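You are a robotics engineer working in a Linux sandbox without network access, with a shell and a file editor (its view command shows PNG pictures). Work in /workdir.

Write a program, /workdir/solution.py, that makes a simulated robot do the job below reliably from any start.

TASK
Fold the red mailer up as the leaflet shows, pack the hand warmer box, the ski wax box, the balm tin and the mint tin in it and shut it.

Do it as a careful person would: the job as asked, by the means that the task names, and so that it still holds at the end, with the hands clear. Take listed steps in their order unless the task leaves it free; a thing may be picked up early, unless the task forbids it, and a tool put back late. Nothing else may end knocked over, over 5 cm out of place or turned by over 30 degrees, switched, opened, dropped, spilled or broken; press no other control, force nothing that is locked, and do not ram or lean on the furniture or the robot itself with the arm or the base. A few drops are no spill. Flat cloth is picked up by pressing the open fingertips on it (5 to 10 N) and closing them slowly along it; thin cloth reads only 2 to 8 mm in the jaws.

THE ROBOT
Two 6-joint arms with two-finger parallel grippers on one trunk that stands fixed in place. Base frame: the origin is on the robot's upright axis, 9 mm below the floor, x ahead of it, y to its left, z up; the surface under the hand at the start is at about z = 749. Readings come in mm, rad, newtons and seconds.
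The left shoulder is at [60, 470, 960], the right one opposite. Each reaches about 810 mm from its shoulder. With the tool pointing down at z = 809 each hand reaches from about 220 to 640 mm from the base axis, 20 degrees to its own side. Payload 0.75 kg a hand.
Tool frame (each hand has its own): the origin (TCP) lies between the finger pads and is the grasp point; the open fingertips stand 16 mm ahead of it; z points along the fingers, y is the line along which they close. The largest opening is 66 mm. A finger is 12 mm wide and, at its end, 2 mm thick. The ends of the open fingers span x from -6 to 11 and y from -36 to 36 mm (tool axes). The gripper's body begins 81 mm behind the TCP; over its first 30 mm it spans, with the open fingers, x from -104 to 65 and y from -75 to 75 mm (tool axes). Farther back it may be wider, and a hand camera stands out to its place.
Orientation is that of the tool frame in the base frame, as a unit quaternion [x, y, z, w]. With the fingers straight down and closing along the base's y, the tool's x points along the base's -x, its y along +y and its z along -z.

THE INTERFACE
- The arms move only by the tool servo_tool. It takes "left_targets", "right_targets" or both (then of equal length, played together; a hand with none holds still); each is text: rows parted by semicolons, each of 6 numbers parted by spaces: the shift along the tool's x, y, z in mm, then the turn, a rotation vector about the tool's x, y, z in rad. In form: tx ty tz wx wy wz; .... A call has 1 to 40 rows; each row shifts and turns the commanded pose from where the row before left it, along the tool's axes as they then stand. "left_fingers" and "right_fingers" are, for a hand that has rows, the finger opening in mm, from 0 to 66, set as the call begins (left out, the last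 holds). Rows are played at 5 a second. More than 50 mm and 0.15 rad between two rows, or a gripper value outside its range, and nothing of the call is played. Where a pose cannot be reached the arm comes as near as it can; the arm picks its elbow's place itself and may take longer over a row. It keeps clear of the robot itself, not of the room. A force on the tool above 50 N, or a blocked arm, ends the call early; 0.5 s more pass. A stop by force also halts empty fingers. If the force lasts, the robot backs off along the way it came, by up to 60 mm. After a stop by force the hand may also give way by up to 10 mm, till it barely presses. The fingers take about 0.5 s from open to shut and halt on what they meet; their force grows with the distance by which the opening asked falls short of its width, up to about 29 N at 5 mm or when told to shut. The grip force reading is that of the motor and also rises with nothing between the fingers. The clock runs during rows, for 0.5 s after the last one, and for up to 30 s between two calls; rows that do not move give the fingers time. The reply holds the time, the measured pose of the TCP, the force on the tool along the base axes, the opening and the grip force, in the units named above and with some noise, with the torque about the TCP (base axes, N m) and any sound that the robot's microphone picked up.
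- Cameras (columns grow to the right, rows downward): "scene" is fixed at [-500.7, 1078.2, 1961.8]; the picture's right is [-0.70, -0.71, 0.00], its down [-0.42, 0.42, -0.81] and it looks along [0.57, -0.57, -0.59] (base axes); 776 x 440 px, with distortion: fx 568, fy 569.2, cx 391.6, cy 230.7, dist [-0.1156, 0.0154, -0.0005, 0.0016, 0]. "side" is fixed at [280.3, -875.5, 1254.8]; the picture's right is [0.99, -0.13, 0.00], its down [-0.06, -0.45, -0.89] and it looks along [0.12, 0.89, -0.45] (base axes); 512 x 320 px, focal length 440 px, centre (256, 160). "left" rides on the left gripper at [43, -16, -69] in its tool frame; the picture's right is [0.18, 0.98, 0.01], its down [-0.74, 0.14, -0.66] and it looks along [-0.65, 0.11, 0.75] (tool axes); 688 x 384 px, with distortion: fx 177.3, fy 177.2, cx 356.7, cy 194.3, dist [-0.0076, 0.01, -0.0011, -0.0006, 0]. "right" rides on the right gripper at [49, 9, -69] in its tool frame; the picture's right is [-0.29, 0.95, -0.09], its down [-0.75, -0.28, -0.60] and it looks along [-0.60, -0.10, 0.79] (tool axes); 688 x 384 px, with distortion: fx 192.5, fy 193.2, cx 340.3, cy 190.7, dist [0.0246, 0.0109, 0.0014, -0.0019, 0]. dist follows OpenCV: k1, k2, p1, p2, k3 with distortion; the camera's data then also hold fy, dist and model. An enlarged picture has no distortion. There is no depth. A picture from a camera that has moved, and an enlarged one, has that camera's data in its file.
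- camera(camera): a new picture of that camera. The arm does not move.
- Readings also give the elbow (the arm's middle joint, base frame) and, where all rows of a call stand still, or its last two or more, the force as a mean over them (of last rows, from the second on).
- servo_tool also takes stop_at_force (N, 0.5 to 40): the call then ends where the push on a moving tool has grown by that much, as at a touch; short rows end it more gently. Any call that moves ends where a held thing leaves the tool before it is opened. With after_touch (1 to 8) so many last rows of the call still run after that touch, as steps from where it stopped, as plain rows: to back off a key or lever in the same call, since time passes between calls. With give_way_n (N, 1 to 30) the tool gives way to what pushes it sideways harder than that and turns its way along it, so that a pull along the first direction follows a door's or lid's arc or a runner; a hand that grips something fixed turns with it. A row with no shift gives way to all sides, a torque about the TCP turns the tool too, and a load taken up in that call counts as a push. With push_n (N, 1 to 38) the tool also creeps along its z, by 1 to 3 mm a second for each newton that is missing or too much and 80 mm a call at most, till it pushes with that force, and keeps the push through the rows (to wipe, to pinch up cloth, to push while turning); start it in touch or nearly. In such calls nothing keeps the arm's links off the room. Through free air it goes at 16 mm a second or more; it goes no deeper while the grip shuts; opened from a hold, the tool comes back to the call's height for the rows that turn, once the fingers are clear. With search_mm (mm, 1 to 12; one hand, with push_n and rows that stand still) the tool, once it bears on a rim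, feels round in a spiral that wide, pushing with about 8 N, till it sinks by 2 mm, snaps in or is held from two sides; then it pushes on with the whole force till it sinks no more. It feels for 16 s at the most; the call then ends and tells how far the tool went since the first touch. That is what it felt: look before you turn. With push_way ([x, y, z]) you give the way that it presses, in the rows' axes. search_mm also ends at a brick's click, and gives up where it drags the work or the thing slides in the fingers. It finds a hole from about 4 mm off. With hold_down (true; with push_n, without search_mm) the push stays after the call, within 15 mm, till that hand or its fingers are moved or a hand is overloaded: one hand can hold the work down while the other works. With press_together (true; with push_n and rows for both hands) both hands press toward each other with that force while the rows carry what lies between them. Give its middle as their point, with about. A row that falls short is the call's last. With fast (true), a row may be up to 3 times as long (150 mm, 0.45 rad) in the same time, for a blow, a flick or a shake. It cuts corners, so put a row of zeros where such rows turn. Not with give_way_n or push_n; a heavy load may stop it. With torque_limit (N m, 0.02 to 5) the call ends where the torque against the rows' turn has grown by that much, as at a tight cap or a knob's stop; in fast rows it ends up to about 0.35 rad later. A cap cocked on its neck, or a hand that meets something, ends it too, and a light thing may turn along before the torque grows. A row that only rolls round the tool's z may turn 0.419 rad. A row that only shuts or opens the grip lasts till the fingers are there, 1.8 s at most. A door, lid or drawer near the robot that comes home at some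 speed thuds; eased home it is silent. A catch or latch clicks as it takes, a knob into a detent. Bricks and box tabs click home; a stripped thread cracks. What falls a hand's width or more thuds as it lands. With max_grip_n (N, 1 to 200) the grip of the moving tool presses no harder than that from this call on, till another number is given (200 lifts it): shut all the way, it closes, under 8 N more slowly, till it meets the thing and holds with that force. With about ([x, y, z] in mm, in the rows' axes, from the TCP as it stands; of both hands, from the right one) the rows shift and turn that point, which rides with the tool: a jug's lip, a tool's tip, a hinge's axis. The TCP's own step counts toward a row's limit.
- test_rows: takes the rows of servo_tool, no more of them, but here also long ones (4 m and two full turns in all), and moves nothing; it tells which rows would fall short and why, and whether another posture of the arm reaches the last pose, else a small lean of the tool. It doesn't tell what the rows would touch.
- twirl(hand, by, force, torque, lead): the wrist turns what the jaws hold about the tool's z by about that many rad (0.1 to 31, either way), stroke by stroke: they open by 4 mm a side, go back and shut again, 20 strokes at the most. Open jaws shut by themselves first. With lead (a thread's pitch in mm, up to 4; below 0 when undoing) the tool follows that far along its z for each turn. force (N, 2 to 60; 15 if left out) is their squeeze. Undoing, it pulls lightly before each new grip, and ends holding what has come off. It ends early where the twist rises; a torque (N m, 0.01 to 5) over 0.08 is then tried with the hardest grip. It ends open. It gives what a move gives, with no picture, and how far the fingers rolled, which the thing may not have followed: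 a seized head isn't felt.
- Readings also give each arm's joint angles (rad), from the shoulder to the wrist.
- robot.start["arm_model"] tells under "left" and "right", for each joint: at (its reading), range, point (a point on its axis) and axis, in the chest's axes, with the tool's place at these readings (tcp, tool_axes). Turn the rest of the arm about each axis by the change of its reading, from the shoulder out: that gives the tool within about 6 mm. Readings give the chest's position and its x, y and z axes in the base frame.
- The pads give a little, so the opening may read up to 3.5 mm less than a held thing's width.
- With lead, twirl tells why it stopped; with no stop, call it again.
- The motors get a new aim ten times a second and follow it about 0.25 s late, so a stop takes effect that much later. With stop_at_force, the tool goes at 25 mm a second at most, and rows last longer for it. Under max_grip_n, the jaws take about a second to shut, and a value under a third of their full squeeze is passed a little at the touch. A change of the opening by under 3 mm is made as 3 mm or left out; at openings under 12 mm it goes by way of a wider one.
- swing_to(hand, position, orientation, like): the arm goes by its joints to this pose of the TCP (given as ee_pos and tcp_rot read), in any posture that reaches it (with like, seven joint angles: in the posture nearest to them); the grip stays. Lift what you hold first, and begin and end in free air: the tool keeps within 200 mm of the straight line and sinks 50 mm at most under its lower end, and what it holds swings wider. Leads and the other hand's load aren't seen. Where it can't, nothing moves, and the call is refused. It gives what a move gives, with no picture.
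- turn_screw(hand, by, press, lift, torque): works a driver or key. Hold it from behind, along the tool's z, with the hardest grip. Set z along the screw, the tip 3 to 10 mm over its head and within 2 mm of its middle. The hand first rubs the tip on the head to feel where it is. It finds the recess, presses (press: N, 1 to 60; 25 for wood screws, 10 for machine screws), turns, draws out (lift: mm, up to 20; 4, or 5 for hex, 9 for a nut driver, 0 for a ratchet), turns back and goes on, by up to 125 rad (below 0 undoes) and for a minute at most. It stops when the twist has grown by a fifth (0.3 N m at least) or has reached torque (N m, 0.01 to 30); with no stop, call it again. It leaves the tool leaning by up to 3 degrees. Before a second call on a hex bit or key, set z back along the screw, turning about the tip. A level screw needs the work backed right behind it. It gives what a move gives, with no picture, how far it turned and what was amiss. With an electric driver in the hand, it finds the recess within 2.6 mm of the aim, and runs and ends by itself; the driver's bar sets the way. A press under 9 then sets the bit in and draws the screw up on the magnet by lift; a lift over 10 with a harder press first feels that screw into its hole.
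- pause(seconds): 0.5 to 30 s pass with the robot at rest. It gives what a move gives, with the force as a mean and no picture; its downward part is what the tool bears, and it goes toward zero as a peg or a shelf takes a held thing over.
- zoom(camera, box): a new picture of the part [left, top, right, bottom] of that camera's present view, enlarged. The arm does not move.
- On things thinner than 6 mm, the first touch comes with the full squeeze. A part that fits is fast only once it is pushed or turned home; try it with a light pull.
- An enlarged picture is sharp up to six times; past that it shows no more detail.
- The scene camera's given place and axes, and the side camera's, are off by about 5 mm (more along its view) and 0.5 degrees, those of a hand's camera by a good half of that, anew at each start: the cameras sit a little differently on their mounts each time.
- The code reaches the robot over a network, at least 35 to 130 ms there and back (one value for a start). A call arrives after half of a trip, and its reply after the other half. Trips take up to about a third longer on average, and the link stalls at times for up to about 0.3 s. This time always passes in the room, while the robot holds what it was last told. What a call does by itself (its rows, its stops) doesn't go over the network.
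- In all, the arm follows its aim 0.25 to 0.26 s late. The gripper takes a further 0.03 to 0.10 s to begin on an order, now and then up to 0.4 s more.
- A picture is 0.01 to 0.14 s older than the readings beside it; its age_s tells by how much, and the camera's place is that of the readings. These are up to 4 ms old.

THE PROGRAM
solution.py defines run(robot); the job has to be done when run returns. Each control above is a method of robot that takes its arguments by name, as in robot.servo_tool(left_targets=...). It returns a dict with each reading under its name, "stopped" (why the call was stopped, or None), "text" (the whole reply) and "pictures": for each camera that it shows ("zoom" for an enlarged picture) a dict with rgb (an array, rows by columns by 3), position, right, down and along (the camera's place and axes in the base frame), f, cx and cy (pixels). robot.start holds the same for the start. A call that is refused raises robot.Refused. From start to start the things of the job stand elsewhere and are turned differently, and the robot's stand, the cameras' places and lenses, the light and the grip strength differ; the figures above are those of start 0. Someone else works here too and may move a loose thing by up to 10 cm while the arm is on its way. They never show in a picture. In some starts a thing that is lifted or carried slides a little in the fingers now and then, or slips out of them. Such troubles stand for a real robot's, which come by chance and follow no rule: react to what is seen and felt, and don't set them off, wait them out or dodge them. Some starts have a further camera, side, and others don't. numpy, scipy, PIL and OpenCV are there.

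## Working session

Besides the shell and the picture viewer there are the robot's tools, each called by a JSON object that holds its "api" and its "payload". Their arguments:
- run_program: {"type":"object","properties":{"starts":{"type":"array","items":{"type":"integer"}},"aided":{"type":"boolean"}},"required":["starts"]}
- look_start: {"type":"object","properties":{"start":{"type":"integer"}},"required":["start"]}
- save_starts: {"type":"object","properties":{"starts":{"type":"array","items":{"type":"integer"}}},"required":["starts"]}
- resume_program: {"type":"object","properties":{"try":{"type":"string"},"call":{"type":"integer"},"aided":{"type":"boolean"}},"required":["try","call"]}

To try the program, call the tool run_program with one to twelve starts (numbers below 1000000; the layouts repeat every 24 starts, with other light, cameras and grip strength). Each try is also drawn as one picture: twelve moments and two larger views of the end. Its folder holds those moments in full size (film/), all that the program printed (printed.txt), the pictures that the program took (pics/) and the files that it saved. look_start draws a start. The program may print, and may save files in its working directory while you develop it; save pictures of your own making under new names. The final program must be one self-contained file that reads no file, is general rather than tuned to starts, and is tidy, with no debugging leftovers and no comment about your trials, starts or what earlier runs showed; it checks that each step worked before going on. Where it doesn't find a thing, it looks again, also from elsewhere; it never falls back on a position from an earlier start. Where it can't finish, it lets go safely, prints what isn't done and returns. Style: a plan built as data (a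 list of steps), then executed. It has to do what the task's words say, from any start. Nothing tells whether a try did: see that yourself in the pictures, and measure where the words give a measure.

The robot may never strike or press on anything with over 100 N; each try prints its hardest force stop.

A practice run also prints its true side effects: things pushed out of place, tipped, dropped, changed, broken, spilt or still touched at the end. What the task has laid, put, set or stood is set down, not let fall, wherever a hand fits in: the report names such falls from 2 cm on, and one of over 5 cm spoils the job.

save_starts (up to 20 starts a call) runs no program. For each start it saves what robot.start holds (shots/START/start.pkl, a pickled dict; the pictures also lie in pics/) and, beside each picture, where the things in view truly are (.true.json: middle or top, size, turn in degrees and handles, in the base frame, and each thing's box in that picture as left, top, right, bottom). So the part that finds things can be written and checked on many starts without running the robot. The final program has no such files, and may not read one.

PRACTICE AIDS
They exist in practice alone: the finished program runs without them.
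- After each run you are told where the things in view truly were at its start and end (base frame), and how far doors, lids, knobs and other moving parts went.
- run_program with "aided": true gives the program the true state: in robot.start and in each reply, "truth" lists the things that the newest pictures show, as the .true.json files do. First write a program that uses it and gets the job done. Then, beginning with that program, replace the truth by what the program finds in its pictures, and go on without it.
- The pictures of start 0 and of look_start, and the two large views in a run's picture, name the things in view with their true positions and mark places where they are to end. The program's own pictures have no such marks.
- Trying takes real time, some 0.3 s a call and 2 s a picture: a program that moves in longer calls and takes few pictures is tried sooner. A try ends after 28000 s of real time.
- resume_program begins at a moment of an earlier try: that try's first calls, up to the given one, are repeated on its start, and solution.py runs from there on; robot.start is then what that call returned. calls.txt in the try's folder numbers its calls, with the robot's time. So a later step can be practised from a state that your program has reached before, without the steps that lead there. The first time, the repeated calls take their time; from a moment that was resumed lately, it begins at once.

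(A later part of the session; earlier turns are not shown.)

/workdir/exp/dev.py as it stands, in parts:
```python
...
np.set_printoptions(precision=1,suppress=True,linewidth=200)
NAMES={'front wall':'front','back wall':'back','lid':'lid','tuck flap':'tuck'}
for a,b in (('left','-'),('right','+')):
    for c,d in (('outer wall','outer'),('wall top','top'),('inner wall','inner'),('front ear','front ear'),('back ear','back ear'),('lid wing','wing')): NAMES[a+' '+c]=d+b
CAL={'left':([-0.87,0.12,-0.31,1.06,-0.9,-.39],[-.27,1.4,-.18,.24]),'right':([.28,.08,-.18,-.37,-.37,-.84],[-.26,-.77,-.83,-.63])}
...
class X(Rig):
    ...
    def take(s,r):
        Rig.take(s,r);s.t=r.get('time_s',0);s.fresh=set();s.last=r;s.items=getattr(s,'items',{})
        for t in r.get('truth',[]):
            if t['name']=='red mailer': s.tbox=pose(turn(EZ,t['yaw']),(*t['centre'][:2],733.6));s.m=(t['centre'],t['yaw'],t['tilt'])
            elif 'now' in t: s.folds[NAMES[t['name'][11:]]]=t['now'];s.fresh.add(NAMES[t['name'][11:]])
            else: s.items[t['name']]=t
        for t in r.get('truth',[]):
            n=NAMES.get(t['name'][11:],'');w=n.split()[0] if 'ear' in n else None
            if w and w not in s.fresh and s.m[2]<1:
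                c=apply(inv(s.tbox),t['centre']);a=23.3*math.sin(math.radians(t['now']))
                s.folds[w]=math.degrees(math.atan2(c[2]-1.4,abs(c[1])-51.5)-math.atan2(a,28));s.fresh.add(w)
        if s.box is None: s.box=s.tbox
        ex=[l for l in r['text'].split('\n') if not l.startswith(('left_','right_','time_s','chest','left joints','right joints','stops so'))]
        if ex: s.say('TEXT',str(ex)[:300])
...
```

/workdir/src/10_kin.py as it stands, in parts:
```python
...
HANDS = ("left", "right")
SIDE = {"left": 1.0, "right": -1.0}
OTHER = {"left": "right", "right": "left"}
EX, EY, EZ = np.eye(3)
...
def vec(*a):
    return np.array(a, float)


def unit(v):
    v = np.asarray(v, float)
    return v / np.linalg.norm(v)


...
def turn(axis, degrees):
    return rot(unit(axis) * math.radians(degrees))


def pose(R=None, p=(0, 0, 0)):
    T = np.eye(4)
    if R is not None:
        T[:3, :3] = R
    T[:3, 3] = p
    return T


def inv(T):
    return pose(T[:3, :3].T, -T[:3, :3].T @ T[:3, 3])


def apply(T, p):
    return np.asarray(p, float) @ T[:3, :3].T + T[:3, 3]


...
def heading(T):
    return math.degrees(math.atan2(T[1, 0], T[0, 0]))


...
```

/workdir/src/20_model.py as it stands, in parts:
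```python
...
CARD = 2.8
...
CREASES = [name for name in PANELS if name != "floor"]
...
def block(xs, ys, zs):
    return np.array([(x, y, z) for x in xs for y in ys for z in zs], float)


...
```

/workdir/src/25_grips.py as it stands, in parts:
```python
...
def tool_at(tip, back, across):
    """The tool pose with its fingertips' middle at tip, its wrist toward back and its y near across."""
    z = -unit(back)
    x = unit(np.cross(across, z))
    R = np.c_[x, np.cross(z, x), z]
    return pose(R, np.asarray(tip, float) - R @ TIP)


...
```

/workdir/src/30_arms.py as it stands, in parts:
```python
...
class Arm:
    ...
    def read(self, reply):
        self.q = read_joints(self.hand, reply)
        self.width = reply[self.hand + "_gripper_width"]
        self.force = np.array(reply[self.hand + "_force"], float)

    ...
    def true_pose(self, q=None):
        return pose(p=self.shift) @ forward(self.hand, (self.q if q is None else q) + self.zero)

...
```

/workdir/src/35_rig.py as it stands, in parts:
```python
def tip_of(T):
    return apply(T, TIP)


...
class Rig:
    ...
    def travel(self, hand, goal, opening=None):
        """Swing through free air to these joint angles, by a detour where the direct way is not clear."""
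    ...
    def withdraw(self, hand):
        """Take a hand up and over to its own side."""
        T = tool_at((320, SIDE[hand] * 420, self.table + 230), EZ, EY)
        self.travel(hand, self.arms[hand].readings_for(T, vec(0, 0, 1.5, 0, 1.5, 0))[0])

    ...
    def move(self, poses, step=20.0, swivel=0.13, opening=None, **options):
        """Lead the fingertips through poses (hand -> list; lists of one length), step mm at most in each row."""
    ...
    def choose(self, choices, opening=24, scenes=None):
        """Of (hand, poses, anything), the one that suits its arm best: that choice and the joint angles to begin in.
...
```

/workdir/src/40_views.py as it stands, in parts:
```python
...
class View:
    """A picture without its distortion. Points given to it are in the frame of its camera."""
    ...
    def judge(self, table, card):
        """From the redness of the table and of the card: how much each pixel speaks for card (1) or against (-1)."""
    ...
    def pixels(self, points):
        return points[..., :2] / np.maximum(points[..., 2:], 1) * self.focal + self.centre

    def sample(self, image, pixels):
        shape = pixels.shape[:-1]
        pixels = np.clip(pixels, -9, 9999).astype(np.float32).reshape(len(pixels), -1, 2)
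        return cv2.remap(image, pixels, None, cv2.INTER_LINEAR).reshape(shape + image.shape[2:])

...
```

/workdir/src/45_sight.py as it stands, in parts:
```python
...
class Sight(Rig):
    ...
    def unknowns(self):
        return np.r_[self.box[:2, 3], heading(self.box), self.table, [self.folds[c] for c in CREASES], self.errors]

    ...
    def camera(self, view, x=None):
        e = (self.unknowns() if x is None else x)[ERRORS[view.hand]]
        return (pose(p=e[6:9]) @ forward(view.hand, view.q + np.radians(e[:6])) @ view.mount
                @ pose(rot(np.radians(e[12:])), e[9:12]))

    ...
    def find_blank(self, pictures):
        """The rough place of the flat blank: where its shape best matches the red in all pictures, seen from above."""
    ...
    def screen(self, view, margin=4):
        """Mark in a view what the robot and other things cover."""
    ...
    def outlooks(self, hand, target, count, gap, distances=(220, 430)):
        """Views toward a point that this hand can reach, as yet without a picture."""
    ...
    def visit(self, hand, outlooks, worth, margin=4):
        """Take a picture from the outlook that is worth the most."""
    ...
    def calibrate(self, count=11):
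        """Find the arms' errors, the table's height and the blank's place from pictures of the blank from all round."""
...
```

```bash
cd /workdir && cat mk.sh v.sh l.sh tools/chk.py tools/des.py tools/fake.py tools/mont.py; cat exp/f6.py exp/f8.py exp/f11.py exp/f3.py exp/f4.py
```

```text
#!/bin/bash
cd /workdir; for f in src/*.py "$@"; do cat $f; printf '\n\n'; done > solution.py; python3 -m py_compile solution.py
cd /workdir; ./l.sh; cat last/log.txt | cut -c1-260; rm -f /tmp/m.png; ls last/s_* >/dev/null 2>&1 && python3 tools/mont.py ${1:-3} ${2:-512} last/s_*.png
cd /workdir; d=$(ls -d runs/* | tail -1); ln -sfn $d last; echo $d
import sys,glob
for f in sorted(glob.glob('/workdir/src/*.py')): exec(compile(open(f).read(),f,'exec'))
np.set_printoptions(precision=1,suppress=True,linewidth=200)
def canon(cx=350,cy=0,yaw=-90,z=740): return pose(turn(EZ,yaw),(cx,cy,z))
def check(h,M,path,skip=(),near=14):
    "path: (T in mailer frame, w, folds)"
    o=dict(table=1e9,card=(1e9,''),reach=1e9,lim=(1e9,0),plat=1e9,q4=1e9);qs=[]
    for k,(T,w,f) in enumerate(path):
        H=hand_hulls(w);o['table']=min(o['table'],apply(T,np.vstack([H[0][4:],H[1][4:]]+H[2:]))[:,2].min())
        P=panel_poses(f)
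        for n in PANELS:
            if n in skip: continue
            g=hand_gap(T,w,apply(P[n],CARD_POINTS[n])).min()-1.4
            o['card']=min(o['card'],(round(g,1),n+'@%d'%k))
        q,sp=joints_for(h,M@T,qs[-1] if qs else None);qs.append(q);o['reach']=min(o['reach'],sp)
        B=apply(M@T,np.vstack(H));o['plat']=min(o['plat'],np.maximum(B[:,0]-178,B[:,2]-845).min())
    qs=np.degrees(qs);qs[:,5]-=360*round((qs[:,5].max()+qs[:,5].min())/720)
    return 'tab %.0f card %s %s reach %.0f plat %.0f q1<%.0f q3 %.0f..%.0f q4 %.0f..%.0f q5 %.0f..%.0f'%(o['table'],*o['card'],o['reach'],o['plat'],qs[:,1].max(),*[g(qs[:,j]) for j in (3,4,5) for g in (min,max)])
def draw(f,hands,eye=(300,-500,400),size=(420,340),sc=.9,at=(30,20,70)):
    z=-unit(eye);x=unit(np.cross(z,EZ));y=np.cross(z,x);R=np.array([x,y,z])
    im=np.full((size[1],size[0],3),235,np.uint8);zb=np.full(im.shape[:2],1e9);P=panel_poses(f);polys=[]
    for n in PANELS: o=PANELS[n][3];polys.append((apply(P[n],np.c_[o,np.full(len(o),1.4)]),(60,60,230),1))
    for T,w in hands:
        for (hull,way),pts in zip(HAND,hand_hulls(w)):
            for s in hull.simplices: polys.append((apply(T,pts[s]),(150,130,120),0))
    V,U=np.mgrid[:size[1],:size[0]]
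    for p,c,e in polys:
        n=unit(np.cross(p[1]-p[0],p[2]-p[0])+1e-9);q=(p-at)@R.T*sc+(size[0]/2,size[1]/2,0);m=np.zeros(zb.shape,np.uint8);ip=np.round(q[:,:2]).astype(np.int32)
        cv2.fillConvexPoly(m,ip,1)
        if e: cv2.polylines(m,[ip],True,2)
        nn=R@n;d=np.clip(q[0,2]-((U-q[0,0])*nn[0]+(V-q[0,1])*nn[1])/(nn[2]+1e-9),q[:,2].min(),q[:,2].max());k=(m>0)&(d<zb);zb[k]=d[k];im[k]=np.array(c)*(.45+.55*abs(n@unit((.3,-.5,.8))));im[k&(m==2)]=0
    return im
def sheet(ims,cols=4):
    ims=list(ims)+[ims[0]*0]*(-len(ims)%cols);cv2.imwrite('/tmp/m.png',np.vstack([np.hstack(ims[i:i+cols]) for i in range(0,len(ims),cols)]))
def lerp(base,keys,n=6):
    out=[];cur={**base,**keys[0]};out.append(cur)
    for k in keys[1:]:
        out+=[{**cur,**{a:cur.get(a,0)+(b-cur.get(a,0))*u for a,b in k.items()}} for u in np.linspace(0,1,n+1)[1:]];cur=out[-1]
    return out
exec(open('/workdir/tools/chk.py').read())
def arm(h): return Arm(h,{h+'_joint angles':[0,0,0,1.5,0,1.5,0],h+'_gripper_width':0,h+'_force':[0,0,0]})
AR={h:arm(h) for h in HANDS}
def gap(path):
    "path: (T,w,folds,skip)"
    g=(1e9,'')
    for k,(T,w,f,skip) in enumerate(path):
        H=hand_hulls(w);g=min(g,(round(apply(T,np.vstack([H[0][4:],H[1][4:]]+H[2:]))[:,2].min()),'table@%d'%k));P=panel_poses(f)
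        for n in PANELS:
            if n not in skip: g=min(g,(round(hand_gap(T,w,apply(P[n],CARD_POINTS[n])).min()-1.4),n+'@%d'%k))
    return g
def room(h,M,path):
    Ts=[M@p[0] for p in path];r,q=max(AR[h].postures(filled(Ts)),key=lambda a:a[0])
    pl=min(np.maximum(B[:,0]-175,B[:,2]-845).min() for B in [apply(T,np.vstack(hand_hulls(30))) for T in Ts])
    return min(r,pl)
def table(h,path,xs=(320,350,380,410,440),ys=(-60,0,60),yaws=(-105,-90,-75)):
    return ' | '.join('yaw%d: '%a+' / '.join(' '.join('%d'%max(-9,room(h,canon(x,y,a),path)) for x in xs) for y in ys) for a in yaws)
def pp(base,panel,at,toward,keys,face): return [(pinch_pose(f,panel,at,toward,face),4,f,[panel]) for f in lerp(base,keys,5)]
"""Kinematic stand-in for the robot: catches planning errors before a real run."""
import sys,pickle,os,json
sys.path.insert(0,'/workdir');os.makedirs('/tmp/fk',exist_ok=True)
import solution as S,numpy as np
class Fake:
    class Refused(Exception): pass
    def __init__(s,box,folds={}):
        st=pickle.load(open('/workdir/shots/14/start.pkl','rb'));s.q={h:S.joints_for(h,S.tool_at((330,330*S.SIDE[h],930),(0,0,1),(0,1,0)))[0] for h in S.HANDS};s.w={h:66. for h in S.HANDS};s.t=0
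        s.truth=[dict(name='red mailer',centre=[*box[:2],735],yaw=box[2],tilt=0)];s.start=s.reply()
    def reply(s):
        r=dict(stopped=None,text='time_s',time_s=s.t,truth=s.truth,pictures={k:dict(rgb=np.zeros((9,9,3),np.uint8)) for k in ('zoom','left','right')})
        for h in S.HANDS:
            g=-S.SIDE[h];r[h+'_joint angles']=np.insert(s.q[h]*[g,1,1,g,1,g],2,0);r[h+'_gripper_width']=s.w[h];r[h+'_force']=[0,0,0]
        return r
    def swing_to(s,hand,position,orientation,like):
        s.q[hand]=S.read_joints(hand,{hand+'_joint angles':like});s.t+=2;return s.reply()
    def servo_tool(s,**k):
        for h in S.HANDS:
            if h+'_targets' in k:
                T=S.forward(h,s.q[h])
                for row in k[h+'_targets'].split(';'):
                    x=np.array(row.split(),float);T=T@S.pose(S.rot(x[3:]),x[:3]);s.q[h]=S.joints_for(h,T,s.q[h])[0];s.t+=.2
                s.w[h]=k.get(h+'_fingers',s.w[h])
        return s.reply()
    def zoom(s,**k): return s.reply()
    camera=pause=zoom
if __name__=='__main__':
    os.chdir('/tmp/fk');S.run(Fake([float(a) for a in sys.argv[1:4]]));print('ok')
import sys,cv2,numpy as np
def mont(ims,cols,out,w=None):
    if w: ims=[cv2.resize(i,(w,int(i.shape[0]*w/i.shape[1])),interpolation=cv2.INTER_AREA) for i in ims]
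    H=max(i.shape[0] for i in ims);W=max(i.shape[1] for i in ims)
    M=np.zeros((H*((len(ims)+cols-1)//cols),W*cols,3),np.uint8)
    for k,i in enumerate(ims): M[k//cols*H:k//cols*H+i.shape[0],k%cols*W:k%cols*W+i.shape[1]]=i
    cv2.imwrite(out,M)
if __name__=='__main__':
    cols,w=int(sys.argv[1]),int(sys.argv[2]);ims=[]
    for f in sys.argv[3:]:
        i=cv2.imread(f);i=cv2.resize(i,(w,int(i.shape[0]*w/i.shape[1])),interpolation=cv2.INTER_AREA)
        cv2.putText(i,f.split('/')[-1][:-4],(3,12),0,.45,(0,255,255),1);ims.append(i)
    mont(ims,cols,'/tmp/m.png')
def grab(s,h,panel,at,toward,keys,faces=(1,-1),out=40,w=24):
    s.look();F=stages(s.folds,[{}]+keys);A=s.box
    def way(face):
        P=[A@pinch_pose(f,panel,at,toward,face) for f in F];return [backed(P[0],out)]+P
    (h,P,face),q=s.choose([(h,way(f),f) for f in faces],6,[s.card_points(f,[panel]) for f in F[:1]+F]);s.say(panel,h,face,np.degrees(q),round(s.merit,2))
    s.travel(h,q,w);s.move({h:P[1:2]},step=8);s.show('at',h)
    s.move({h:P[1:2]*3},opening=0,max_grip_n=200);s.show('shut',h)
    s.move({h:P[2:]});s.show('set',h)
def letgo(s,h,w=24,out=40):
    a=s.arms[h];s.grip(h,w);s.move({h:[backed(a.true_pose(a.aim),out)]},step=12);s.show('letgo',h)
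def roll2(s,h,tag,mid,r=30,cams=('side',)):
    s.look();sg=1 if tag=='+' else -1;O,Tp,I='outer'+tag,'top'+tag,'inner'+tag
    def P(o,t,i):
        f={O:o,Tp:t,I:i};B=outside_point(f,I,(sg*(158.1+r),-8));lam=math.radians(min(56,180-o-(t+i)/2))
        c=vec(sg*math.cos(lam),0,-math.sin(lam));n=panel_poses(f)[O][:3,2];w=(outside_point(f,O,(sg*120,0))-B)@n/(c@n);w=55 if w<0 or w>55 or o<80 else w
        return s.box@tool_at(B+c*w/2,(sg*math.sin(lam),-np.interp(o+t+i,(200,260),(0,.42)),math.cos(lam)),-sg*c),w
    F=[P(*a) for a in ((22,49,10),(35,49,10),(48,52,10),(60,55,10),(72,59,11),(82,62,12))]
    G=[P(88,75,15)]+[P(90,90,i) for i in (18,34,48,60,70,79,90)];s.say([int(w) for T,w in F+G])
    _,q=s.choose([(h,[backed(F[0][0],15)]+[T for T,w in F+G])]);s.say(np.degrees(q))
    s.travel(h,q,F[-1][1]);s.move({h:[T for T,w in F]},step=10,loose=True);s.show('up',h);mid()
    for k,(T,w) in enumerate(G[:-1]):
        s.move({h:[T]},opening=w,step=8,loose=True,max_grip_n=15);s.show('r%d'%k,h)
        if k==2: s.snap(cams=cams)
    T=G[-1][0];s.move({h:[T]*4},opening=0,max_grip_n=25,loose=True);s.show('click',h);s.snap(cams=cams);s.say(s.arms[OTHER[h]].force)
    s.grip(h,34);s.show('open',h);s.move({h:[backed(T,60)]});s.show('free',h);s.snap(cams=cams)
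def main(s):
    L,R=HANDS;s.folds.update({'front':73,'back':63});s.swing(R,s.arms[R].q-vec(0,.004,0,0,0,0))
    def mid():
        s.swing(L,s.arms[L].q-vec(0,.004,0,0,0,0));lift(s,L)
        grab(s,L,'front',(-40,-90),-105,[{'front':91}]);letgo(s,L)
        grab(s,L,'back ear-',(-117,87),124,[{'back ear-':80},{'back':91,'back ear-':80}])
    roll2(s,R,'+',mid,cams=('side','right'))
    letgo(s,L)
def main(s):
    L,R=HANDS;s.sync();a=s.arms[R];s.show('sync',R);s.say(s.last['text'],list(s.last))
    def seat(g,d,F):
        T=a.true_pose(a.aim)
        s.move({R:[T]*3},opening=0,max_grip_n=g,loose=True);s.show('sq%d'%g,R)
        s.move({R:[raised(T,-d)]*2},push=(0,0,-F),step=2,loose=True);s.show('down',R)
        s.move({R:[raised(T,-d)]},loose=True);s.show('ease',R)
        s.move({R:[raised(T,-d)]*2},opening=18,loose=True);s.show('open',R)
        s.move({R:[T]},loose=True);s.show('back',R)
    seat(10,4,18);seat(15,4,25);seat(20,4,30)
    s.say(set(re.findall('[a-z_]+',s.heard)))
    letgo(s,L);letgo(s,R,out=60);s.snap(cams=('right',))
def main(s):
    L,R=HANDS;s.sync();s.folds.update({'front':89,'back':89});s.look()
    s.take({**s.last,**s.robot.camera(camera='scene')})
    W=lambda n:s.items[n]['size'][1]
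    xa,xb=-(53.5-W('hand warmer box')/2),53.5-W('ski wax box')/2
    za=pack(s,'hand warmer box',xa,CARD)
    zb=pack(s,'ski wax box',xb,CARD)
    pack(s,'balm tin',xa,za)
    pack(s,'mint tin',xb,zb)
def main(s):
    s.folds.update({'front':78,'back':61,'inner+':10.8});L,R=HANDS;s.sync()
    hold(s,R,(130,0),(.4,0,1),(0,1,0),w=50)
    ears(s,L,'-');lift(s,R)
    hold(s,L,(-130,0),(-.4,0,1),(0,1,0),w=50)
    strip(s,R,'+',cams=());lift(s,L)
    earpress(s,L,'-')
    roll(s,R,'+',cams=('right',))
    lift(s,L)
def main(s):
    L,R=HANDS;s.sync()
    E='back ear+';on,down=presser(s,L,'back',-45)
    pinch(s,[R],E,(117,87),45,[{E:10,'back':58},{E:0,'back':80},{'back':130}],{'back':130},low=(117,87),to=place(355,10,-90),then=on,w=14)
    s.home(R);down();s.home(L)
    on,down=presser(s,L,'front',-45)
    pinch(s,[R],'front',(62,-88),-90,[{'front':82},{'front':130}],{'front':128},then=on,w=14)
    s.home(R);down();s.home(L);s.show('end')
```

```bash
cd /workdir && cat > exp/dev2.py <<'EOF'
import pickle,traceback,time
from PIL import Image
np.set_printoptions(precision=1,suppress=True,linewidth=200)
NAMES={'front wall':'front','back wall':'back','lid':'lid','tuck flap':'tuck'}
for a,b in (('left','-'),('right','+')):
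    for c,d in (('outer wall','outer'),('wall top','top'),('inner wall','inner'),('front ear','front ear'),('back ear','back ear'),('lid wing','wing')): NAMES[a+' '+c]=d+b
def short(k): return k.replace('front ear','fe').replace('back ear','be').replace('outer','o').replace('inner','i').replace('top','t').replace('wing','w').replace('front','F').replace('back','B')
LOG=open('log.txt','w',buffering=1)
def say(*a): print(*a,file=LOG)
class X(Sight):
    def __init__(s,robot):
        s.tfolds=dict.fromkeys(CREASES,0.);s.titems={};s.tbox=None;s.n=0;s.shots=[]
        super().__init__(robot);s.take(robot.start)
    def take(s,r):
        super().take(r);s.t=r.get('time_s',0);s.fresh=set();s.last=r
        for t in r.get('truth',[]):
            if t['name']=='red mailer': s.tbox=pose(turn(EZ,t['yaw']),(*t['centre'][:2],t['centre'][2]-1.4));s.m=(t['centre'],t['yaw'],t['tilt'])
            elif 'now' in t: s.tfolds[NAMES[t['name'][11:]]]=t['now'];s.fresh.add(NAMES[t['name'][11:]])
            else: s.titems[t['name']]=t
        ex=[l for l in r['text'].split('\n') if not l.startswith(('left_','right_','time_s','chest','left joints','right joints','stops so'))]
        if ex: say('TEXT',str(ex)[:300])
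    def photograph(s,hand,margin=4):
        r=s.robot.camera(camera=hand);pic=r['pictures'][hand]
        s.shots.append(dict(hand=hand,pic=pic,arms=copy.deepcopy(s.arms),tbox=s.tbox,tfolds=dict(s.tfolds),x=s.unknowns()))
        view=s.latest[hand]=View(pic,s.arms[hand]);s.screen(view,margin)
        if hand in s.redness: view.judge(*s.redness[hand])
        return view
    def adopt(s,x):
        super().adopt(x)
        if s.tbox is not None: say('adopt t=%d cpu=%d'%(s.t,time.process_time()),s.box[:3,3]-s.tbox[:3,3],'%.2f'%(heading(inv(s.tbox)@s.box)),x[20:26],x[35:41])
def run(robot):
    s=X(robot)
    try: main(s)
    except Exception as e: say([(f.name,f.lineno) for f in traceback.extract_tb(e.__traceback__)],repr(e),[np.degrees(a.q) for a in s.arms.values()]);print('EXC',e)
    pickle.dump(s.shots,open('shots.pkl','wb'))
EOF
cat > exp/g1.py <<'EOF'
def main(s):
    s.find_blank(s.robot.start['pictures']);say(s.box[:3,3],heading(s.box),s.m)
    s.calibrate();say(s.errors[:15]);say(s.errors[15:]);say(s.redness)
EOF
./mk.sh exp/dev2.py exp/g1.py; python3 -c "
import json;print(json.load(open('shots/14/pics/000_scene.true.json'))['things'][:3])"
```

```text
[{'name': 'red mailer', 'centre': [357.0, 6.0, 735.0], 'size': [186.0, 103.0, 3.0], 'yaw': -93.0, 'tilt': 0, 'foot_top_z': [733.0, 736.0], 'box': [400, 215, 479, 289]}, {'name': 'hand warmer box', 'centre': [453.0, -316.0, 741.0], 'size': [78.0, 46.0, 16.0], 'yaw': -24.0, 'tilt': 0, 'foot_top_z': [733.0, 749.0], 'box': [431, 144, 463, 167]}, {'name': 'red mailer inside', 'top': [361.0, 6.0, 736.0], 'size': [142.0, 76.0], 'yaw': -93.0}]
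```

{"api": "run_program", "payload": {"starts": [14,22], "aided": true}}

```text
start 14: the program crashed; ended at 106 s after 70 calls; force stops 0; side effects: none; picture: runs/054_start14/film.png
truly, at the start (base frame, mm): red mailer middle [357.0, 6.0, 735.0], turned -93.0 degrees; hand warmer box middle [453.0, -316.0, 741.0], turned -24.0 degrees; red mailer inside top [361.0, 6.0, 736.0], turned -93.0 degrees; ski wax box middle [340.0, -300.0, 742.0], turned 87.0 degrees; balm tin middle [326.0, 293.0, 742.0], turned -116.0 degrees; mint tin middle [445.0, 304.0, 742.0], turned -64.0 degrees; red mailer left wall top middle [364.0, 161.0, 735.0], turned to -0.0 degrees (shut 90.0, open 0.0); red mailer left outer wall middle [363.0, 128.0, 735.0], turned to -0.0 degrees (shut 90.0, open 0.0); red mailer left inner wall middle [366.0, 192.0, 735.0], turned to -0.0 degrees (shut 90.0, open 0.0); red mailer left back ear middle [441.0, 115.0, 735.0], turned to 0.0 degrees (shut 90.0, open 0.0); red mailer left front ear middle [283.0, 122.0, 735.0], turned to -0.0 degrees (shut 90.0, open 0.0); red mailer left lid wing middle [521.0, 102.0, 735.0], turned to 0.0 degrees (shut 90.0, open 0.0); red mailer back wall middle [438.0, 2.0, 735.0], turned to -0.0 degrees (shut 90.0, open 0.0); red mailer front wall middle [277.0, 10.0, 735.0], turned to 0.0 degrees (shut 90.0, open 0.0); red mailer lid middle [516.0, -1.0, 735.0], turned to -0.0 degrees (shut 90.0, open 0.0); red mailer right front ear middle [273.0, -103.0, 735.0], turned to -0.0 degrees (shut 90.0, open 0.0)
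truly, at the end (base frame, mm): red mailer middle [357.0, 6.0, 735.0], turned -93.0 degrees; hand warmer box middle [453.0, -316.0, 741.0], turned -24.0 degrees; red mailer inside top [361.0, 6.0, 736.0], turned -93.0 degrees; ski wax box middle [340.0, -300.0, 742.0], turned 87.0 degrees; balm tin middle [326.0, 293.0, 742.0], turned -116.0 degrees; mint tin middle [445.0, 304.0, 742.0], turned -64.0 degrees; red mailer right outer wall middle [351.0, -116.0, 735.0], turned to -0.0 degrees (shut 90.0, open 0.0); red mailer right back ear middle [431.0, -110.0, 735.0], turned to 0.0 degrees (shut 90.0, open 0.0); red mailer back wall middle [438.0, 2.0, 735.0], turned to -0.0 degrees (shut 90.0, open 0.0); red mailer right wall top middle [350.0, -149.0, 735.0], turned to -0.0 degrees (shut 90.0, open 0.0); red mailer right front ear middle [273.0, -103.0, 735.0], turned to -0.0 degrees (shut 90.0, open 0.0); red mailer front wall middle [277.0, 10.0, 735.0], turned to 0.0 degrees (shut 90.0, open 0.0); red mailer right inner wall middle [348.0, -180.0, 735.0], turned to -0.0 degrees (shut 90.0, open 0.0); red mailer right lid wing middle [512.0, -104.0, 735.0], turned to 0.0 degrees (shut 90.0, open 0.0); red mailer lid middle [516.0, -1.0, 735.0], turned to -0.0 degrees (shut 90.0, open 0.0); red mailer left back ear middle [441.0, 115.0, 735.0], turned to 0.0 degrees (shut 90.0, open 0.0)
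truly, parts that move: red mailer left wall top turns from 90 (shut) to 0 (open) degrees: -0 at the start, -0 to -0 on the way, -0 at the end; red mailer left outer wall turns from 90 (shut) to 0 (open) degrees: -0 at the start, -0 to -0 on the way, -0 at the end; red mailer left inner wall turns from 90 (shut) to 0 (open) degrees: -0 at the start, -0 to -0 on the way, -0 at the end; red mailer left back ear turns from 90 (shut) to 0 (open) degrees: 0 at the start, 0 to 0 on the way, 0 at the end; red mailer left front ear turns from 90 (shut) to 0 (open) degrees: -0 at the start, -0 to -0 on the way, -0 at the end; red mailer left lid wing turns from 90 (shut) to 0 (open) degrees: 0 at the start, 0 to 0 on the way, 0 at the end; red mailer back wall turns from 90 (shut) to 0 (open) degrees: -0 at the start, -0 to -0 on the way, -0 at the end; red mailer front wall turns from 90 (shut) to 0 (open) degrees: 0 at the start, 0 to 0 on the way, 0 at the end
Traceback (most recent call last):
  File "solution.py", line 945, in run
    pickle.dump(s.shots,open('shots.pkl','wb'))
    ~~~~~~~~~~~^^^^^^^^^^^^^^^^^^^^^^^^^^^^^^^^
_pickle.PicklingError: Can't pickle <class '<run_path>.Arm'>: import of module '<run_path>' failed

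start 22: the program crashed; ended at 104 s after 70 calls; force stops 0; side effects: none; picture: runs/054_start22/film.png
truly, at the start (base frame, mm): red mailer middle [445.0, -32.0, 749.0], turned 108.0 degrees; hand warmer box middle [353.0, 248.0, 756.0], turned -103.0 degrees; red mailer inside top [441.0, -33.0, 751.0], turned 108.0 degrees; ski wax box middle [617.0, -139.0, 757.0], turned 48.0 degrees; balm tin middle [431.0, 345.0, 757.0], turned 101.0 degrees; mint tin middle [356.0, -359.0, 756.0], turned -155.0 degrees; red mailer left back ear middle [404.0, -164.0, 749.0], turned to 0.0 degrees (shut 90.0, open 0.0); red mailer left lid wing middle [325.0, -180.0, 749.0], turned to 0.0 degrees (shut 90.0, open 0.0); red mailer left outer wall middle [483.0, -149.0, 749.0], turned to -0.0 degrees (shut 90.0, open 0.0); red mailer left wall top middle [493.0, -179.0, 749.0], turned to -0.0 degrees (shut 90.0, open 0.0); red mailer back wall middle [368.0, -57.0, 749.0], turned to -0.0 degrees (shut 90.0, open 0.0); red mailer left inner wall middle [502.0, -209.0, 749.0], turned to -0.0 degrees (shut 90.0, open 0.0); red mailer lid middle [293.0, -82.0, 749.0], turned to -0.0 degrees (shut 90.0, open 0.0); red mailer right back ear middle [335.0, 50.0, 749.0], turned to 0.0 degrees (shut 90.0, open 0.0); red mailer right wall top middle [397.0, 115.0, 749.0], turned to -0.0 degrees (shut 90.0, open 0.0); red mailer right inner wall middle [387.0, 145.0, 749.0], turned to -0.0 degrees (shut 90.0, open 0.0)
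truly, at the end (base frame, mm): red mailer middle [445.0, -32.0, 749.0], turned 108.0 degrees; hand warmer box middle [353.0, 248.0, 756.0], turned -103.0 degrees; red mailer inside top [441.0, -33.0, 751.0], turned 108.0 degrees; ski wax box middle [617.0, -139.0, 757.0], turned 48.0 degrees; balm tin middle [431.0, 345.0, 757.0], turned 101.0 degrees; mint tin middle [356.0, -359.0, 756.0], turned -155.0 degrees; red mailer right back ear middle [335.0, 50.0, 749.0], turned to 0.0 degrees (shut 90.0, open 0.0); red mailer back wall middle [368.0, -57.0, 749.0], turned to -0.0 degrees (shut 90.0, open 0.0); red mailer right outer wall middle [407.0, 84.0, 749.0], turned to -0.0 degrees (shut 90.0, open 0.0); red mailer right lid wing middle [261.0, 16.0, 749.0], turned to 0.0 degrees (shut 90.0, open 0.0); red mailer right wall top middle [397.0, 115.0, 749.0], turned to -0.0 degrees (shut 90.0, open 0.0); red mailer lid middle [293.0, -82.0, 749.0], turned to -0.0 degrees (shut 90.0, open 0.0); red mailer right inner wall middle [387.0, 145.0, 749.0], turned to -0.0 degrees (shut 90.0, open 0.0); red mailer right front ear middle [485.0, 99.0, 749.0], turned to -0.0 degrees (shut 90.0, open 0.0); red mailer front wall middle [521.0, -7.0, 749.0], turned to 0.0 degrees (shut 90.0, open 0.0); red mailer tuck flap middle [222.0, -105.0, 749.0], turned to -0.0 degrees (shut 90.0, open 0.0)
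truly, parts that move: red mailer left back ear turns from 90 (shut) to 0 (open) degrees: 0 at the start, 0 to 0 on the way, 0 at the end; red mailer left lid wing turns from 90 (shut) to 0 (open) degrees: 0 at the start, 0 to 0 on the way, 0 at the end; red mailer left outer wall turns from 90 (shut) to 0 (open) degrees: -0 at the start, -0 to -0 on the way, -0 at the end; red mailer left wall top turns from 90 (shut) to 0 (open) degrees: -0 at the start, -0 to -0 on the way, -0 at the end; red mailer back wall turns from 90 (shut) to 0 (open) degrees: -0 at the start, -0 to -0 on the way, -0 at the end; red mailer left inner wall turns from 90 (shut) to 0 (open) degrees: -0 at the start, -0 to -0 on the way, -0 at the end; red mailer lid turns from 90 (shut) to 0 (open) degrees: -0 at the start, -0 to -0 on the way, -0 at the end; red mailer right back ear turns from 90 (shut) to 0 (open) degrees: 0 at the start, 0 to 0 on the way, 0 at the end
Traceback (most recent call last):
  File "solution.py", line 945, in run
    pickle.dump(s.shots,open('shots.pkl','wb'))
    ~~~~~~~~~~~^^^^^^^^^^^^^^^^^^^^^^^^^^^^^^^^
_pickle.PicklingError: Can't pickle <class '<run_path>.Arm'>: import of module '<run_path>' failed
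```

```bash
cd /workdir && for s in 14 22; do cat runs/054_start$s/log.txt | cut -c1-200 | awk 'NR<5||NR%3==0||NR>22'; done; ls runs/054_start14 runs/054_start14/pics | head -30
```

```text
[346.  34. 742.] -92.0 ([357.0, 6.0, 735.0], -93.0, 0)
adopt t=5 cpu=1 [3.2 7.7 3.5] 0.25 [ 0.2 -0.3 -0.1  0.9 -0.2  0.1] [0. 0. 0. 0. 0. 0.]
adopt t=9 cpu=2 [4.6 2.8 2.5] 0.92 [-0.1 -0.1 -0.   1.  -0.8 -0.8] [0. 0. 0. 0. 0. 0.]
adopt t=14 cpu=2 [5.7 3.1 2.4] 0.58 [-0.  -0.1 -0.   1.  -0.9 -0.4] [0. 0. 0. 0. 0. 0.]
adopt t=24 cpu=3 [6.5 2.7 1.4] 0.65 [-0.1 -0.  -0.2  1.  -0.9 -0.5] [0. 0. 0. 0. 0. 0.]
adopt t=39 cpu=4 [6.3 2.4 0.9] 0.67 [-0.1  0.  -0.2  1.  -0.9 -0.5] [0. 0. 0. 0. 0. 0.]
adopt t=53 cpu=5 [6.4 2.4 0.9] 0.65 [-0.1  0.  -0.2  1.1 -0.9 -0.5] [0. 0. 0. 0. 0. 0.]
adopt t=72 cpu=6 [4.  0.1 0.6] 0.37 [-0.4 -0.1 -0.1  1.1 -0.9 -0.5] [-0.1 -0.1  0.  -0.3 -0.5 -1. ]
adopt t=86 cpu=8 [ 3.7 -0.   0.5] 0.33 [-0.4 -0.  -0.2  1.1 -0.9 -0.5] [-0.1 -0.1  0.1 -0.3 -0.5 -1.1]
adopt t=97 cpu=9 [ 3.6 -0.3  0.4] 0.31 [-0.4 -0.  -0.2  1.1 -0.9 -0.5] [-0.2 -0.2  0.1 -0.3 -0.5 -1. ]
adopt t=105 cpu=10 [ 3.6 -0.3  0.3] 0.32 [-0.4 -0.  -0.2  1.1 -0.9 -0.5] [-0.2 -0.1  0.1 -0.3 -0.5 -1. ]
adopt t=105 cpu=10 [ 3.7 -0.3  0.3] 0.32 [-0.4  0.  -0.2  1.1 -0.9 -0.5] [-0.2 -0.1  0.1 -0.3 -0.5 -1. ]
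[-0.4  0.  -0.2  1.1 -0.9 -0.5 -0.1 -0.8 -0.3 -2.   1.5  1.5  0.4  0.1  0.1]
[-0.2 -0.1  0.1 -0.3 -0.5 -1.   0.   0.9  0.5 -2.  -0.8 -1.8  0.2 -0.1 -0.1]
{'left': (np.float32(0.1972202), np.float32(1.3889853)), 'right': (np.float32(0.17268437), np.float32(1.3823755))}
[442. -38. 742.] 108.0 ([445.0, -32.0, 749.0], 108.0, 0)
adopt t=5 cpu=1 [-8.1  3.3 -0.9] -1.33 [0. 0. 0. 0. 0. 0.] [-0.4  0.2  0.2  1.8  1.1 -0.5]
adopt t=10 cpu=2 [-5.9  1.3 -0.7] 0.11 [0. 0. 0. 0. 0. 0.] [-0.8  0.4  0.1  1.9  1.3 -2.3]
adopt t=14 cpu=2 [-6.   0.8 -2.7] 0.09 [0. 0. 0. 0. 0. 0.] [-0.7  0.4  0.   1.9  1.4 -2.2]
adopt t=24 cpu=3 [-6.3  0.5 -2.6] 0.09 [0. 0. 0. 0. 0. 0.] [-0.7  0.3  0.1  1.9  1.4 -2.3]
adopt t=38 cpu=4 [-6.3  0.6 -2.7] 0.10 [0. 0. 0. 0. 0. 0.] [-0.7  0.3  0.1  1.9  1.4 -2.3]
adopt t=50 cpu=5 [-6.3  0.7 -2.8] 0.09 [0. 0. 0. 0. 0. 0.] [-0.7  0.3  0.1  1.9  1.4 -2.3]
adopt t=65 cpu=6 [ 1.3 -5.3 -2.6] -0.90 [-0.7  0.4 -0.   0.4 -2.6  0.5] [-1.7  0.2  0.1  2.   1.4 -2.3]
adopt t=82 cpu=8 [ 0.6 -4.8 -2.9] -0.79 [-0.7  0.4  0.   0.5 -2.6  0.4] [-1.6  0.2  0.1  1.9  1.4 -2.3]
adopt t=97 cpu=9 [ 0.7 -4.8 -3.2] -0.78 [-0.7  0.5 -0.   0.4 -2.7  0.5] [-1.6  0.3  0.1  1.9  1.4 -2.3]
adopt t=103 cpu=10 [ 0.7 -4.9 -3.1] -0.78 [-0.7  0.5 -0.1  0.4 -2.7  0.5] [-1.6  0.2  0.1  2.   1.4 -2.3]
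adopt t=103 cpu=10 [ 0.5 -5.2 -2.9] -0.80 [-0.7  0.5 -0.1  0.4 -2.7  0.4] [-1.6  0.3  0.1  1.9  1.4 -2.3]
[-0.7  0.5 -0.1  0.4 -2.7  0.4 -0.1  0.1  0.1  1.1  0.3 -3.7 -0.3  0.   0. ]
[-1.6  0.3  0.1  1.9  1.4 -2.3  0.1 -0.1 -0.2 -1.8  2.5  4.   0.1 -0.  -0. ]
{'right': (np.float32(0.648506), np.float32(1.4268364)), 'left': (np.float32(0.41530246), np.float32(1.1900901))}
runs/054_start14:
calls.txt
film
film.png
log.txt
pics
printed.txt
shots.pkl
solution.py

runs/054_start14/pics:
000_left.json
000_left.png
000_right.json
000_right.png
000_scene.json
000_scene.png
000_side.json
000_side.png
005_left.json
005_left.png
008_left.json
008_left.png
013_left.json
013_left.png
017_left.json
017_left.png
021_left.json
021_left.png
025_left.json
```

```bash
cd /workdir && python3 tools/mont.py 3 600 runs/054_start22/pics/0{00_scene,05_right,17_right,29_right}.png runs/054_start14/pics/0{00_scene,05_left}.png 2>&1 | tail -1; ls runs/054_start22/pics/*.png | xargs -n1 basename | tr '\n' ' '; cat runs/054_start22/pics/000_left.json
```

```text
AttributeError: 'NoneType' object has no attribute 'shape'
000_left.png 000_right.png 000_scene.png 000_side.png 005_right.png 008_right.png 012_right.png 016_right.png 021_right.png 026_right.png 029_right.png 033_right.png 036_right.png 040_right.png 044_right.png 049_left.png 053_left.png 056_left.png 060_left.png 064_left.png 068_left.png 072_left.png 076_left.png 079_left.png 083_left.png 086_left.png {"position": [285.6, 93.8, 1091.2], "right": [-0.2985, 0.9505, -0.0854], "down": [0.7485, 0.2887, 0.597], "along": [0.5921, 0.1143, -0.7978], "f": 233.4, "cx": 323.4, "cy": 192.3, "fy": 233.1, "dist": [0.024, -0.0132, 0.0013, 0.0002, 0], "model": "radial", "age_s": 0.046}
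```

```bash
cd /workdir && python3 tools/mont.py 3 600 runs/054_start22/pics/0{00_scene,05_right,16_right,49_left}.png runs/054_start14/pics/0{00_scene,05_left}.png; python3 - <<'EOF'
import json
for n in range(24):
    T=json.load(open(f'shots/{n}/pics/000_scene.true.json'))['things']
    print(n,' | '.join('%s %d %d %d'%(t['name'].split()[0][:4],*t['centre'][:2],t['yaw'])+(' h%d'%t['size'][2] if t['name']!='red mailer' else '') for t in sorted(T,key=lambda t:t['name']) if 'centre' in t and 'now' not in t))
EOF
```

```text
0 balm 561 237 -177 h19 | hand 404 -317 100 h18 | mint 317 140 33 h17 | red 394 -85 -41 | ski 573 -285 146 h17
1 balm 607 218 56 h19 | hand 325 -325 150 h16 | mint 453 403 85 h17 | red 377 11 -33 | ski 301 -211 -179 h19
2 balm 509 -220 18 h18 | hand 338 -277 -47 h17 | mint 393 279 -179 h18 | red 336 29 -96 | ski 502 321 -63 h18
3 balm 361 265 -19 h19 | hand 420 -251 152 h17 | mint 317 -225 -15 h16 | red 483 46 85 | ski 417 305 141 h17
4 balm 284 -449 132 h19 | hand 634 -131 -110 h18 | mint 498 334 -134 h16 | red 387 106 119 | ski 343 356 176 h17
5 balm 228 253 87 h18 | hand 589 -208 -122 h16 | mint 310 -273 116 h16 | red 324 19 -79 | ski 378 308 -149 h18
6 balm 271 324 32 h19 | hand 440 470 -103 h18 | mint 338 -217 -149 h17 | red 402 118 -84 | ski 520 -150 126 h17
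7 balm 539 -160 -42 h17 | hand 288 -291 -52 h16 | mint 587 201 124 h16 | red 319 85 -114 | ski 380 382 139 h18
8 balm 425 207 -140 h19 | hand 248 269 -88 h18 | mint 333 -374 -142 h17 | red 418 45 154 | ski 503 -327 179 h19
9 balm 313 -269 -78 h19 | hand 447 -326 77 h17 | mint 420 214 170 h16 | red 499 -24 81 | ski 258 153 45 h17
10 balm 536 -197 129 h17 | hand 419 312 -8 h18 | mint 465 210 79 h18 | red 364 -8 -80 | ski 263 -281 -171 h18
11 balm 492 -212 122 h19 | hand 342 409 14 h17 | mint 482 -98 121 h17 | red 335 147 -79 | ski 263 518 47 h17
12 balm 539 124 -98 h18 | hand 398 -443 -63 h17 | mint 489 -369 67 h16 | red 401 -147 -100 | ski 585 220 -52 h18
13 balm 326 296 -17 h18 | hand 297 -314 112 h17 | mint 264 383 -67 h18 | red 399 8 43 | ski 517 -161 125 h19
14 balm 326 293 -116 h17 | hand 453 -316 -24 h16 | mint 445 304 -64 h18 | red 357 6 -93 | ski 340 -300 87 h18
15 balm 231 129 82 h17 | hand 367 -431 -36 h17 | mint 435 -314 136 h16 | red 325 -63 -113 | ski 307 280 -142 h19
16 balm 597 -126 -103 h18 | hand 335 385 -29 h17 | mint 362 194 164 h17 | red 315 -32 -66 | ski 444 -364 -51 h18
17 balm 476 229 48 h17 | hand 593 -220 1 h17 | mint 459 -424 -70 h18 | red 439 -74 72 | ski 282 259 1 h17
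18 balm 536 172 -67 h18 | hand 384 -456 178 h18 | mint 473 -390 81 h17 | red 375 -51 -84 | ski 356 210 -94 h19
19 balm 477 -376 87 h19 | hand 340 -412 142 h17 | mint 500 192 133 h18 | red 362 -117 -93 | ski 387 230 151 h17
20 balm 416 460 127 h18 | hand 423 -240 43 h18 | mint 303 -190 62 h16 | red 318 216 -120 | ski 313 456 82 h18
21 balm 612 227 -142 h18 | hand 374 -428 107 h17 | mint 511 -485 -179 h17 | red 491 -148 90 | ski 422 155 58 h18
22 balm 431 345 101 h19 | hand 353 248 -103 h17 | mint 356 -359 -155 h16 | red 445 -32 108 | ski 617 -139 48 h18
23 balm 317 547 28 h18 | hand 361 -159 -84 h18 | mint 484 408 55 h17 | red 331 185 -80 | ski 545 -193 70 h17
```

View /tmp/m.png

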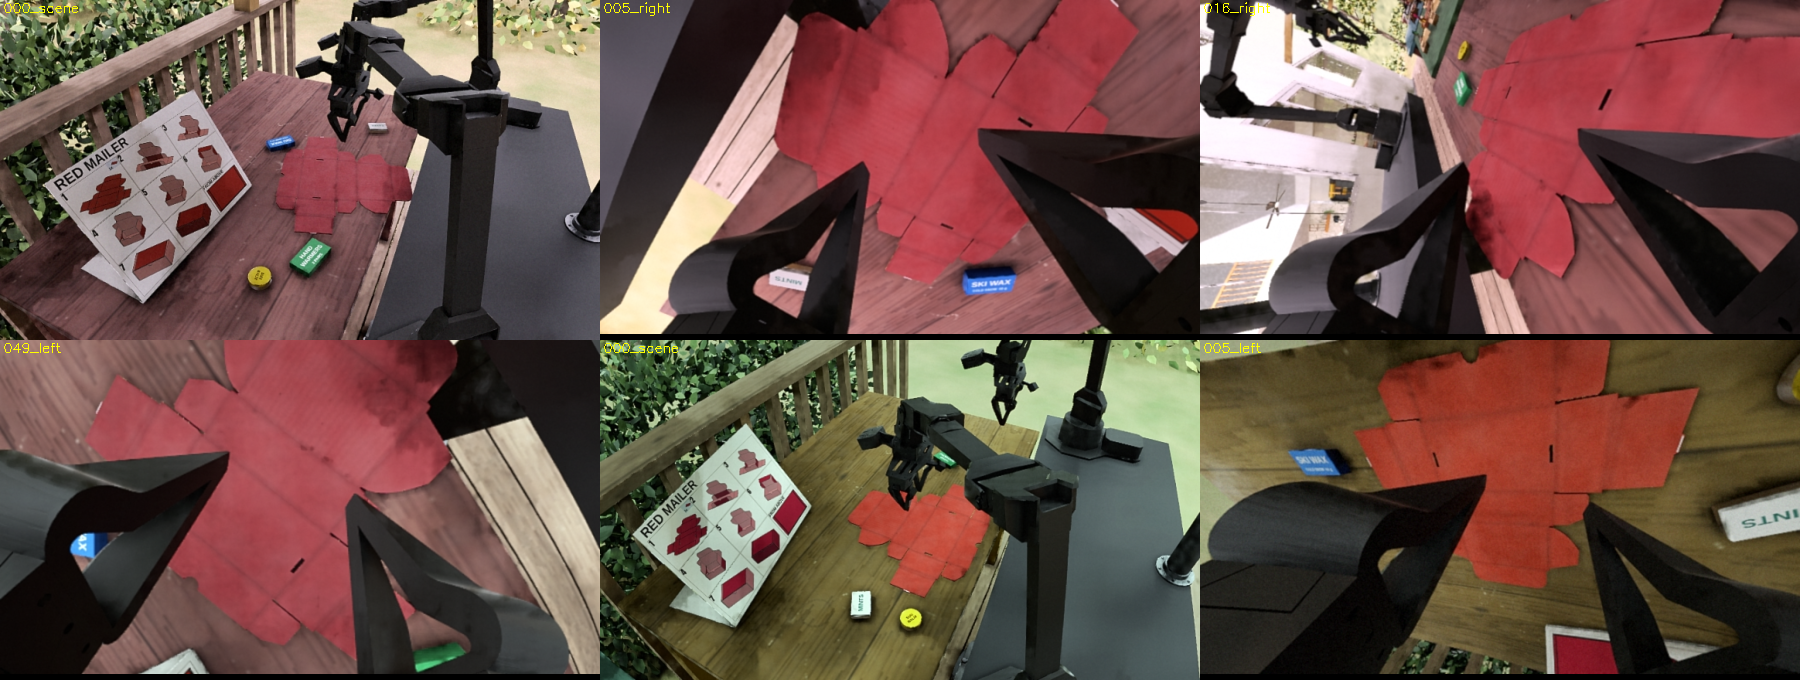

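```bash
cd /workdir && python3 - <<'EOF'
import re
s=open('exp/dev2.py').read()
s=s.replace("arms=copy.deepcopy(s.arms)","arms={h:(a.q,a.width) for h,a in s.arms.items()},t=s.t")
s=s.replace("pickle.dump(s.shots,open('shots.pkl','wb'))","pickle.dump(dict(shots=s.shots,x=s.unknowns(),redness=s.redness,start=robot.start),open('shots.pkl','wb'))")
s=s.replace("if s.tbox is not None: say('adopt","if s.tbox is not None and 0: say('adopt")
open('exp/dev2.py','w').write(s)
EOF
cat > exp/g1.py <<'EOF'
def main(s):
    s.find_blank(s.robot.start['pictures'])
    s.calibrate();say(s.box[:3,3]-s.tbox[:3,3],'%.2f'%(heading(inv(s.tbox)@s.box)),s.errors[:12],s.errors[15:27])
    for hand in HANDS:
        s.withdraw(OTHER[hand])
        for x,y in ((280,120),(320,420),(520,420),(580,150)):
            target=vec(x,SIDE[hand]*y,s.table);ground=target+block(range(-160,161,40),range(-160,161,40),(0,))
            def worth(view):
                C=s.camera(view)
                return 4*view.sample(view.clear,view.pixels(apply(inv(C),ground))).mean()+4*unit(C[:3,3]-target)[2]
            s.visit(hand,s.outlooks(hand,target,40,60,(280,430)),worth)
    for h in HANDS:
        s.withdraw(OTHER[h])
        for at in ((0,0),(0,130),(130,0),(-130,0)):
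            T=lambda z:tool_at(apply(s.box,(*at,CARD+z)),EZ,EY)
            try: _,q=s.choose([(h,[T(30),T(0)])])
            except NoWay: continue
            s.travel(h,q,30);s.move({h:[T(6)]});s.move({h:[T(0)]},step=3);s.move({h:[T(0)]*2},push=(0,0,-8));a=s.arms[h]
            say(h,at,tip_of(a.true_pose())-tip_of(T(0)));s.move({h:[T(40)]})
EOF
./mk.sh exp/dev2.py exp/g1.py
```

```text
(no output)
```

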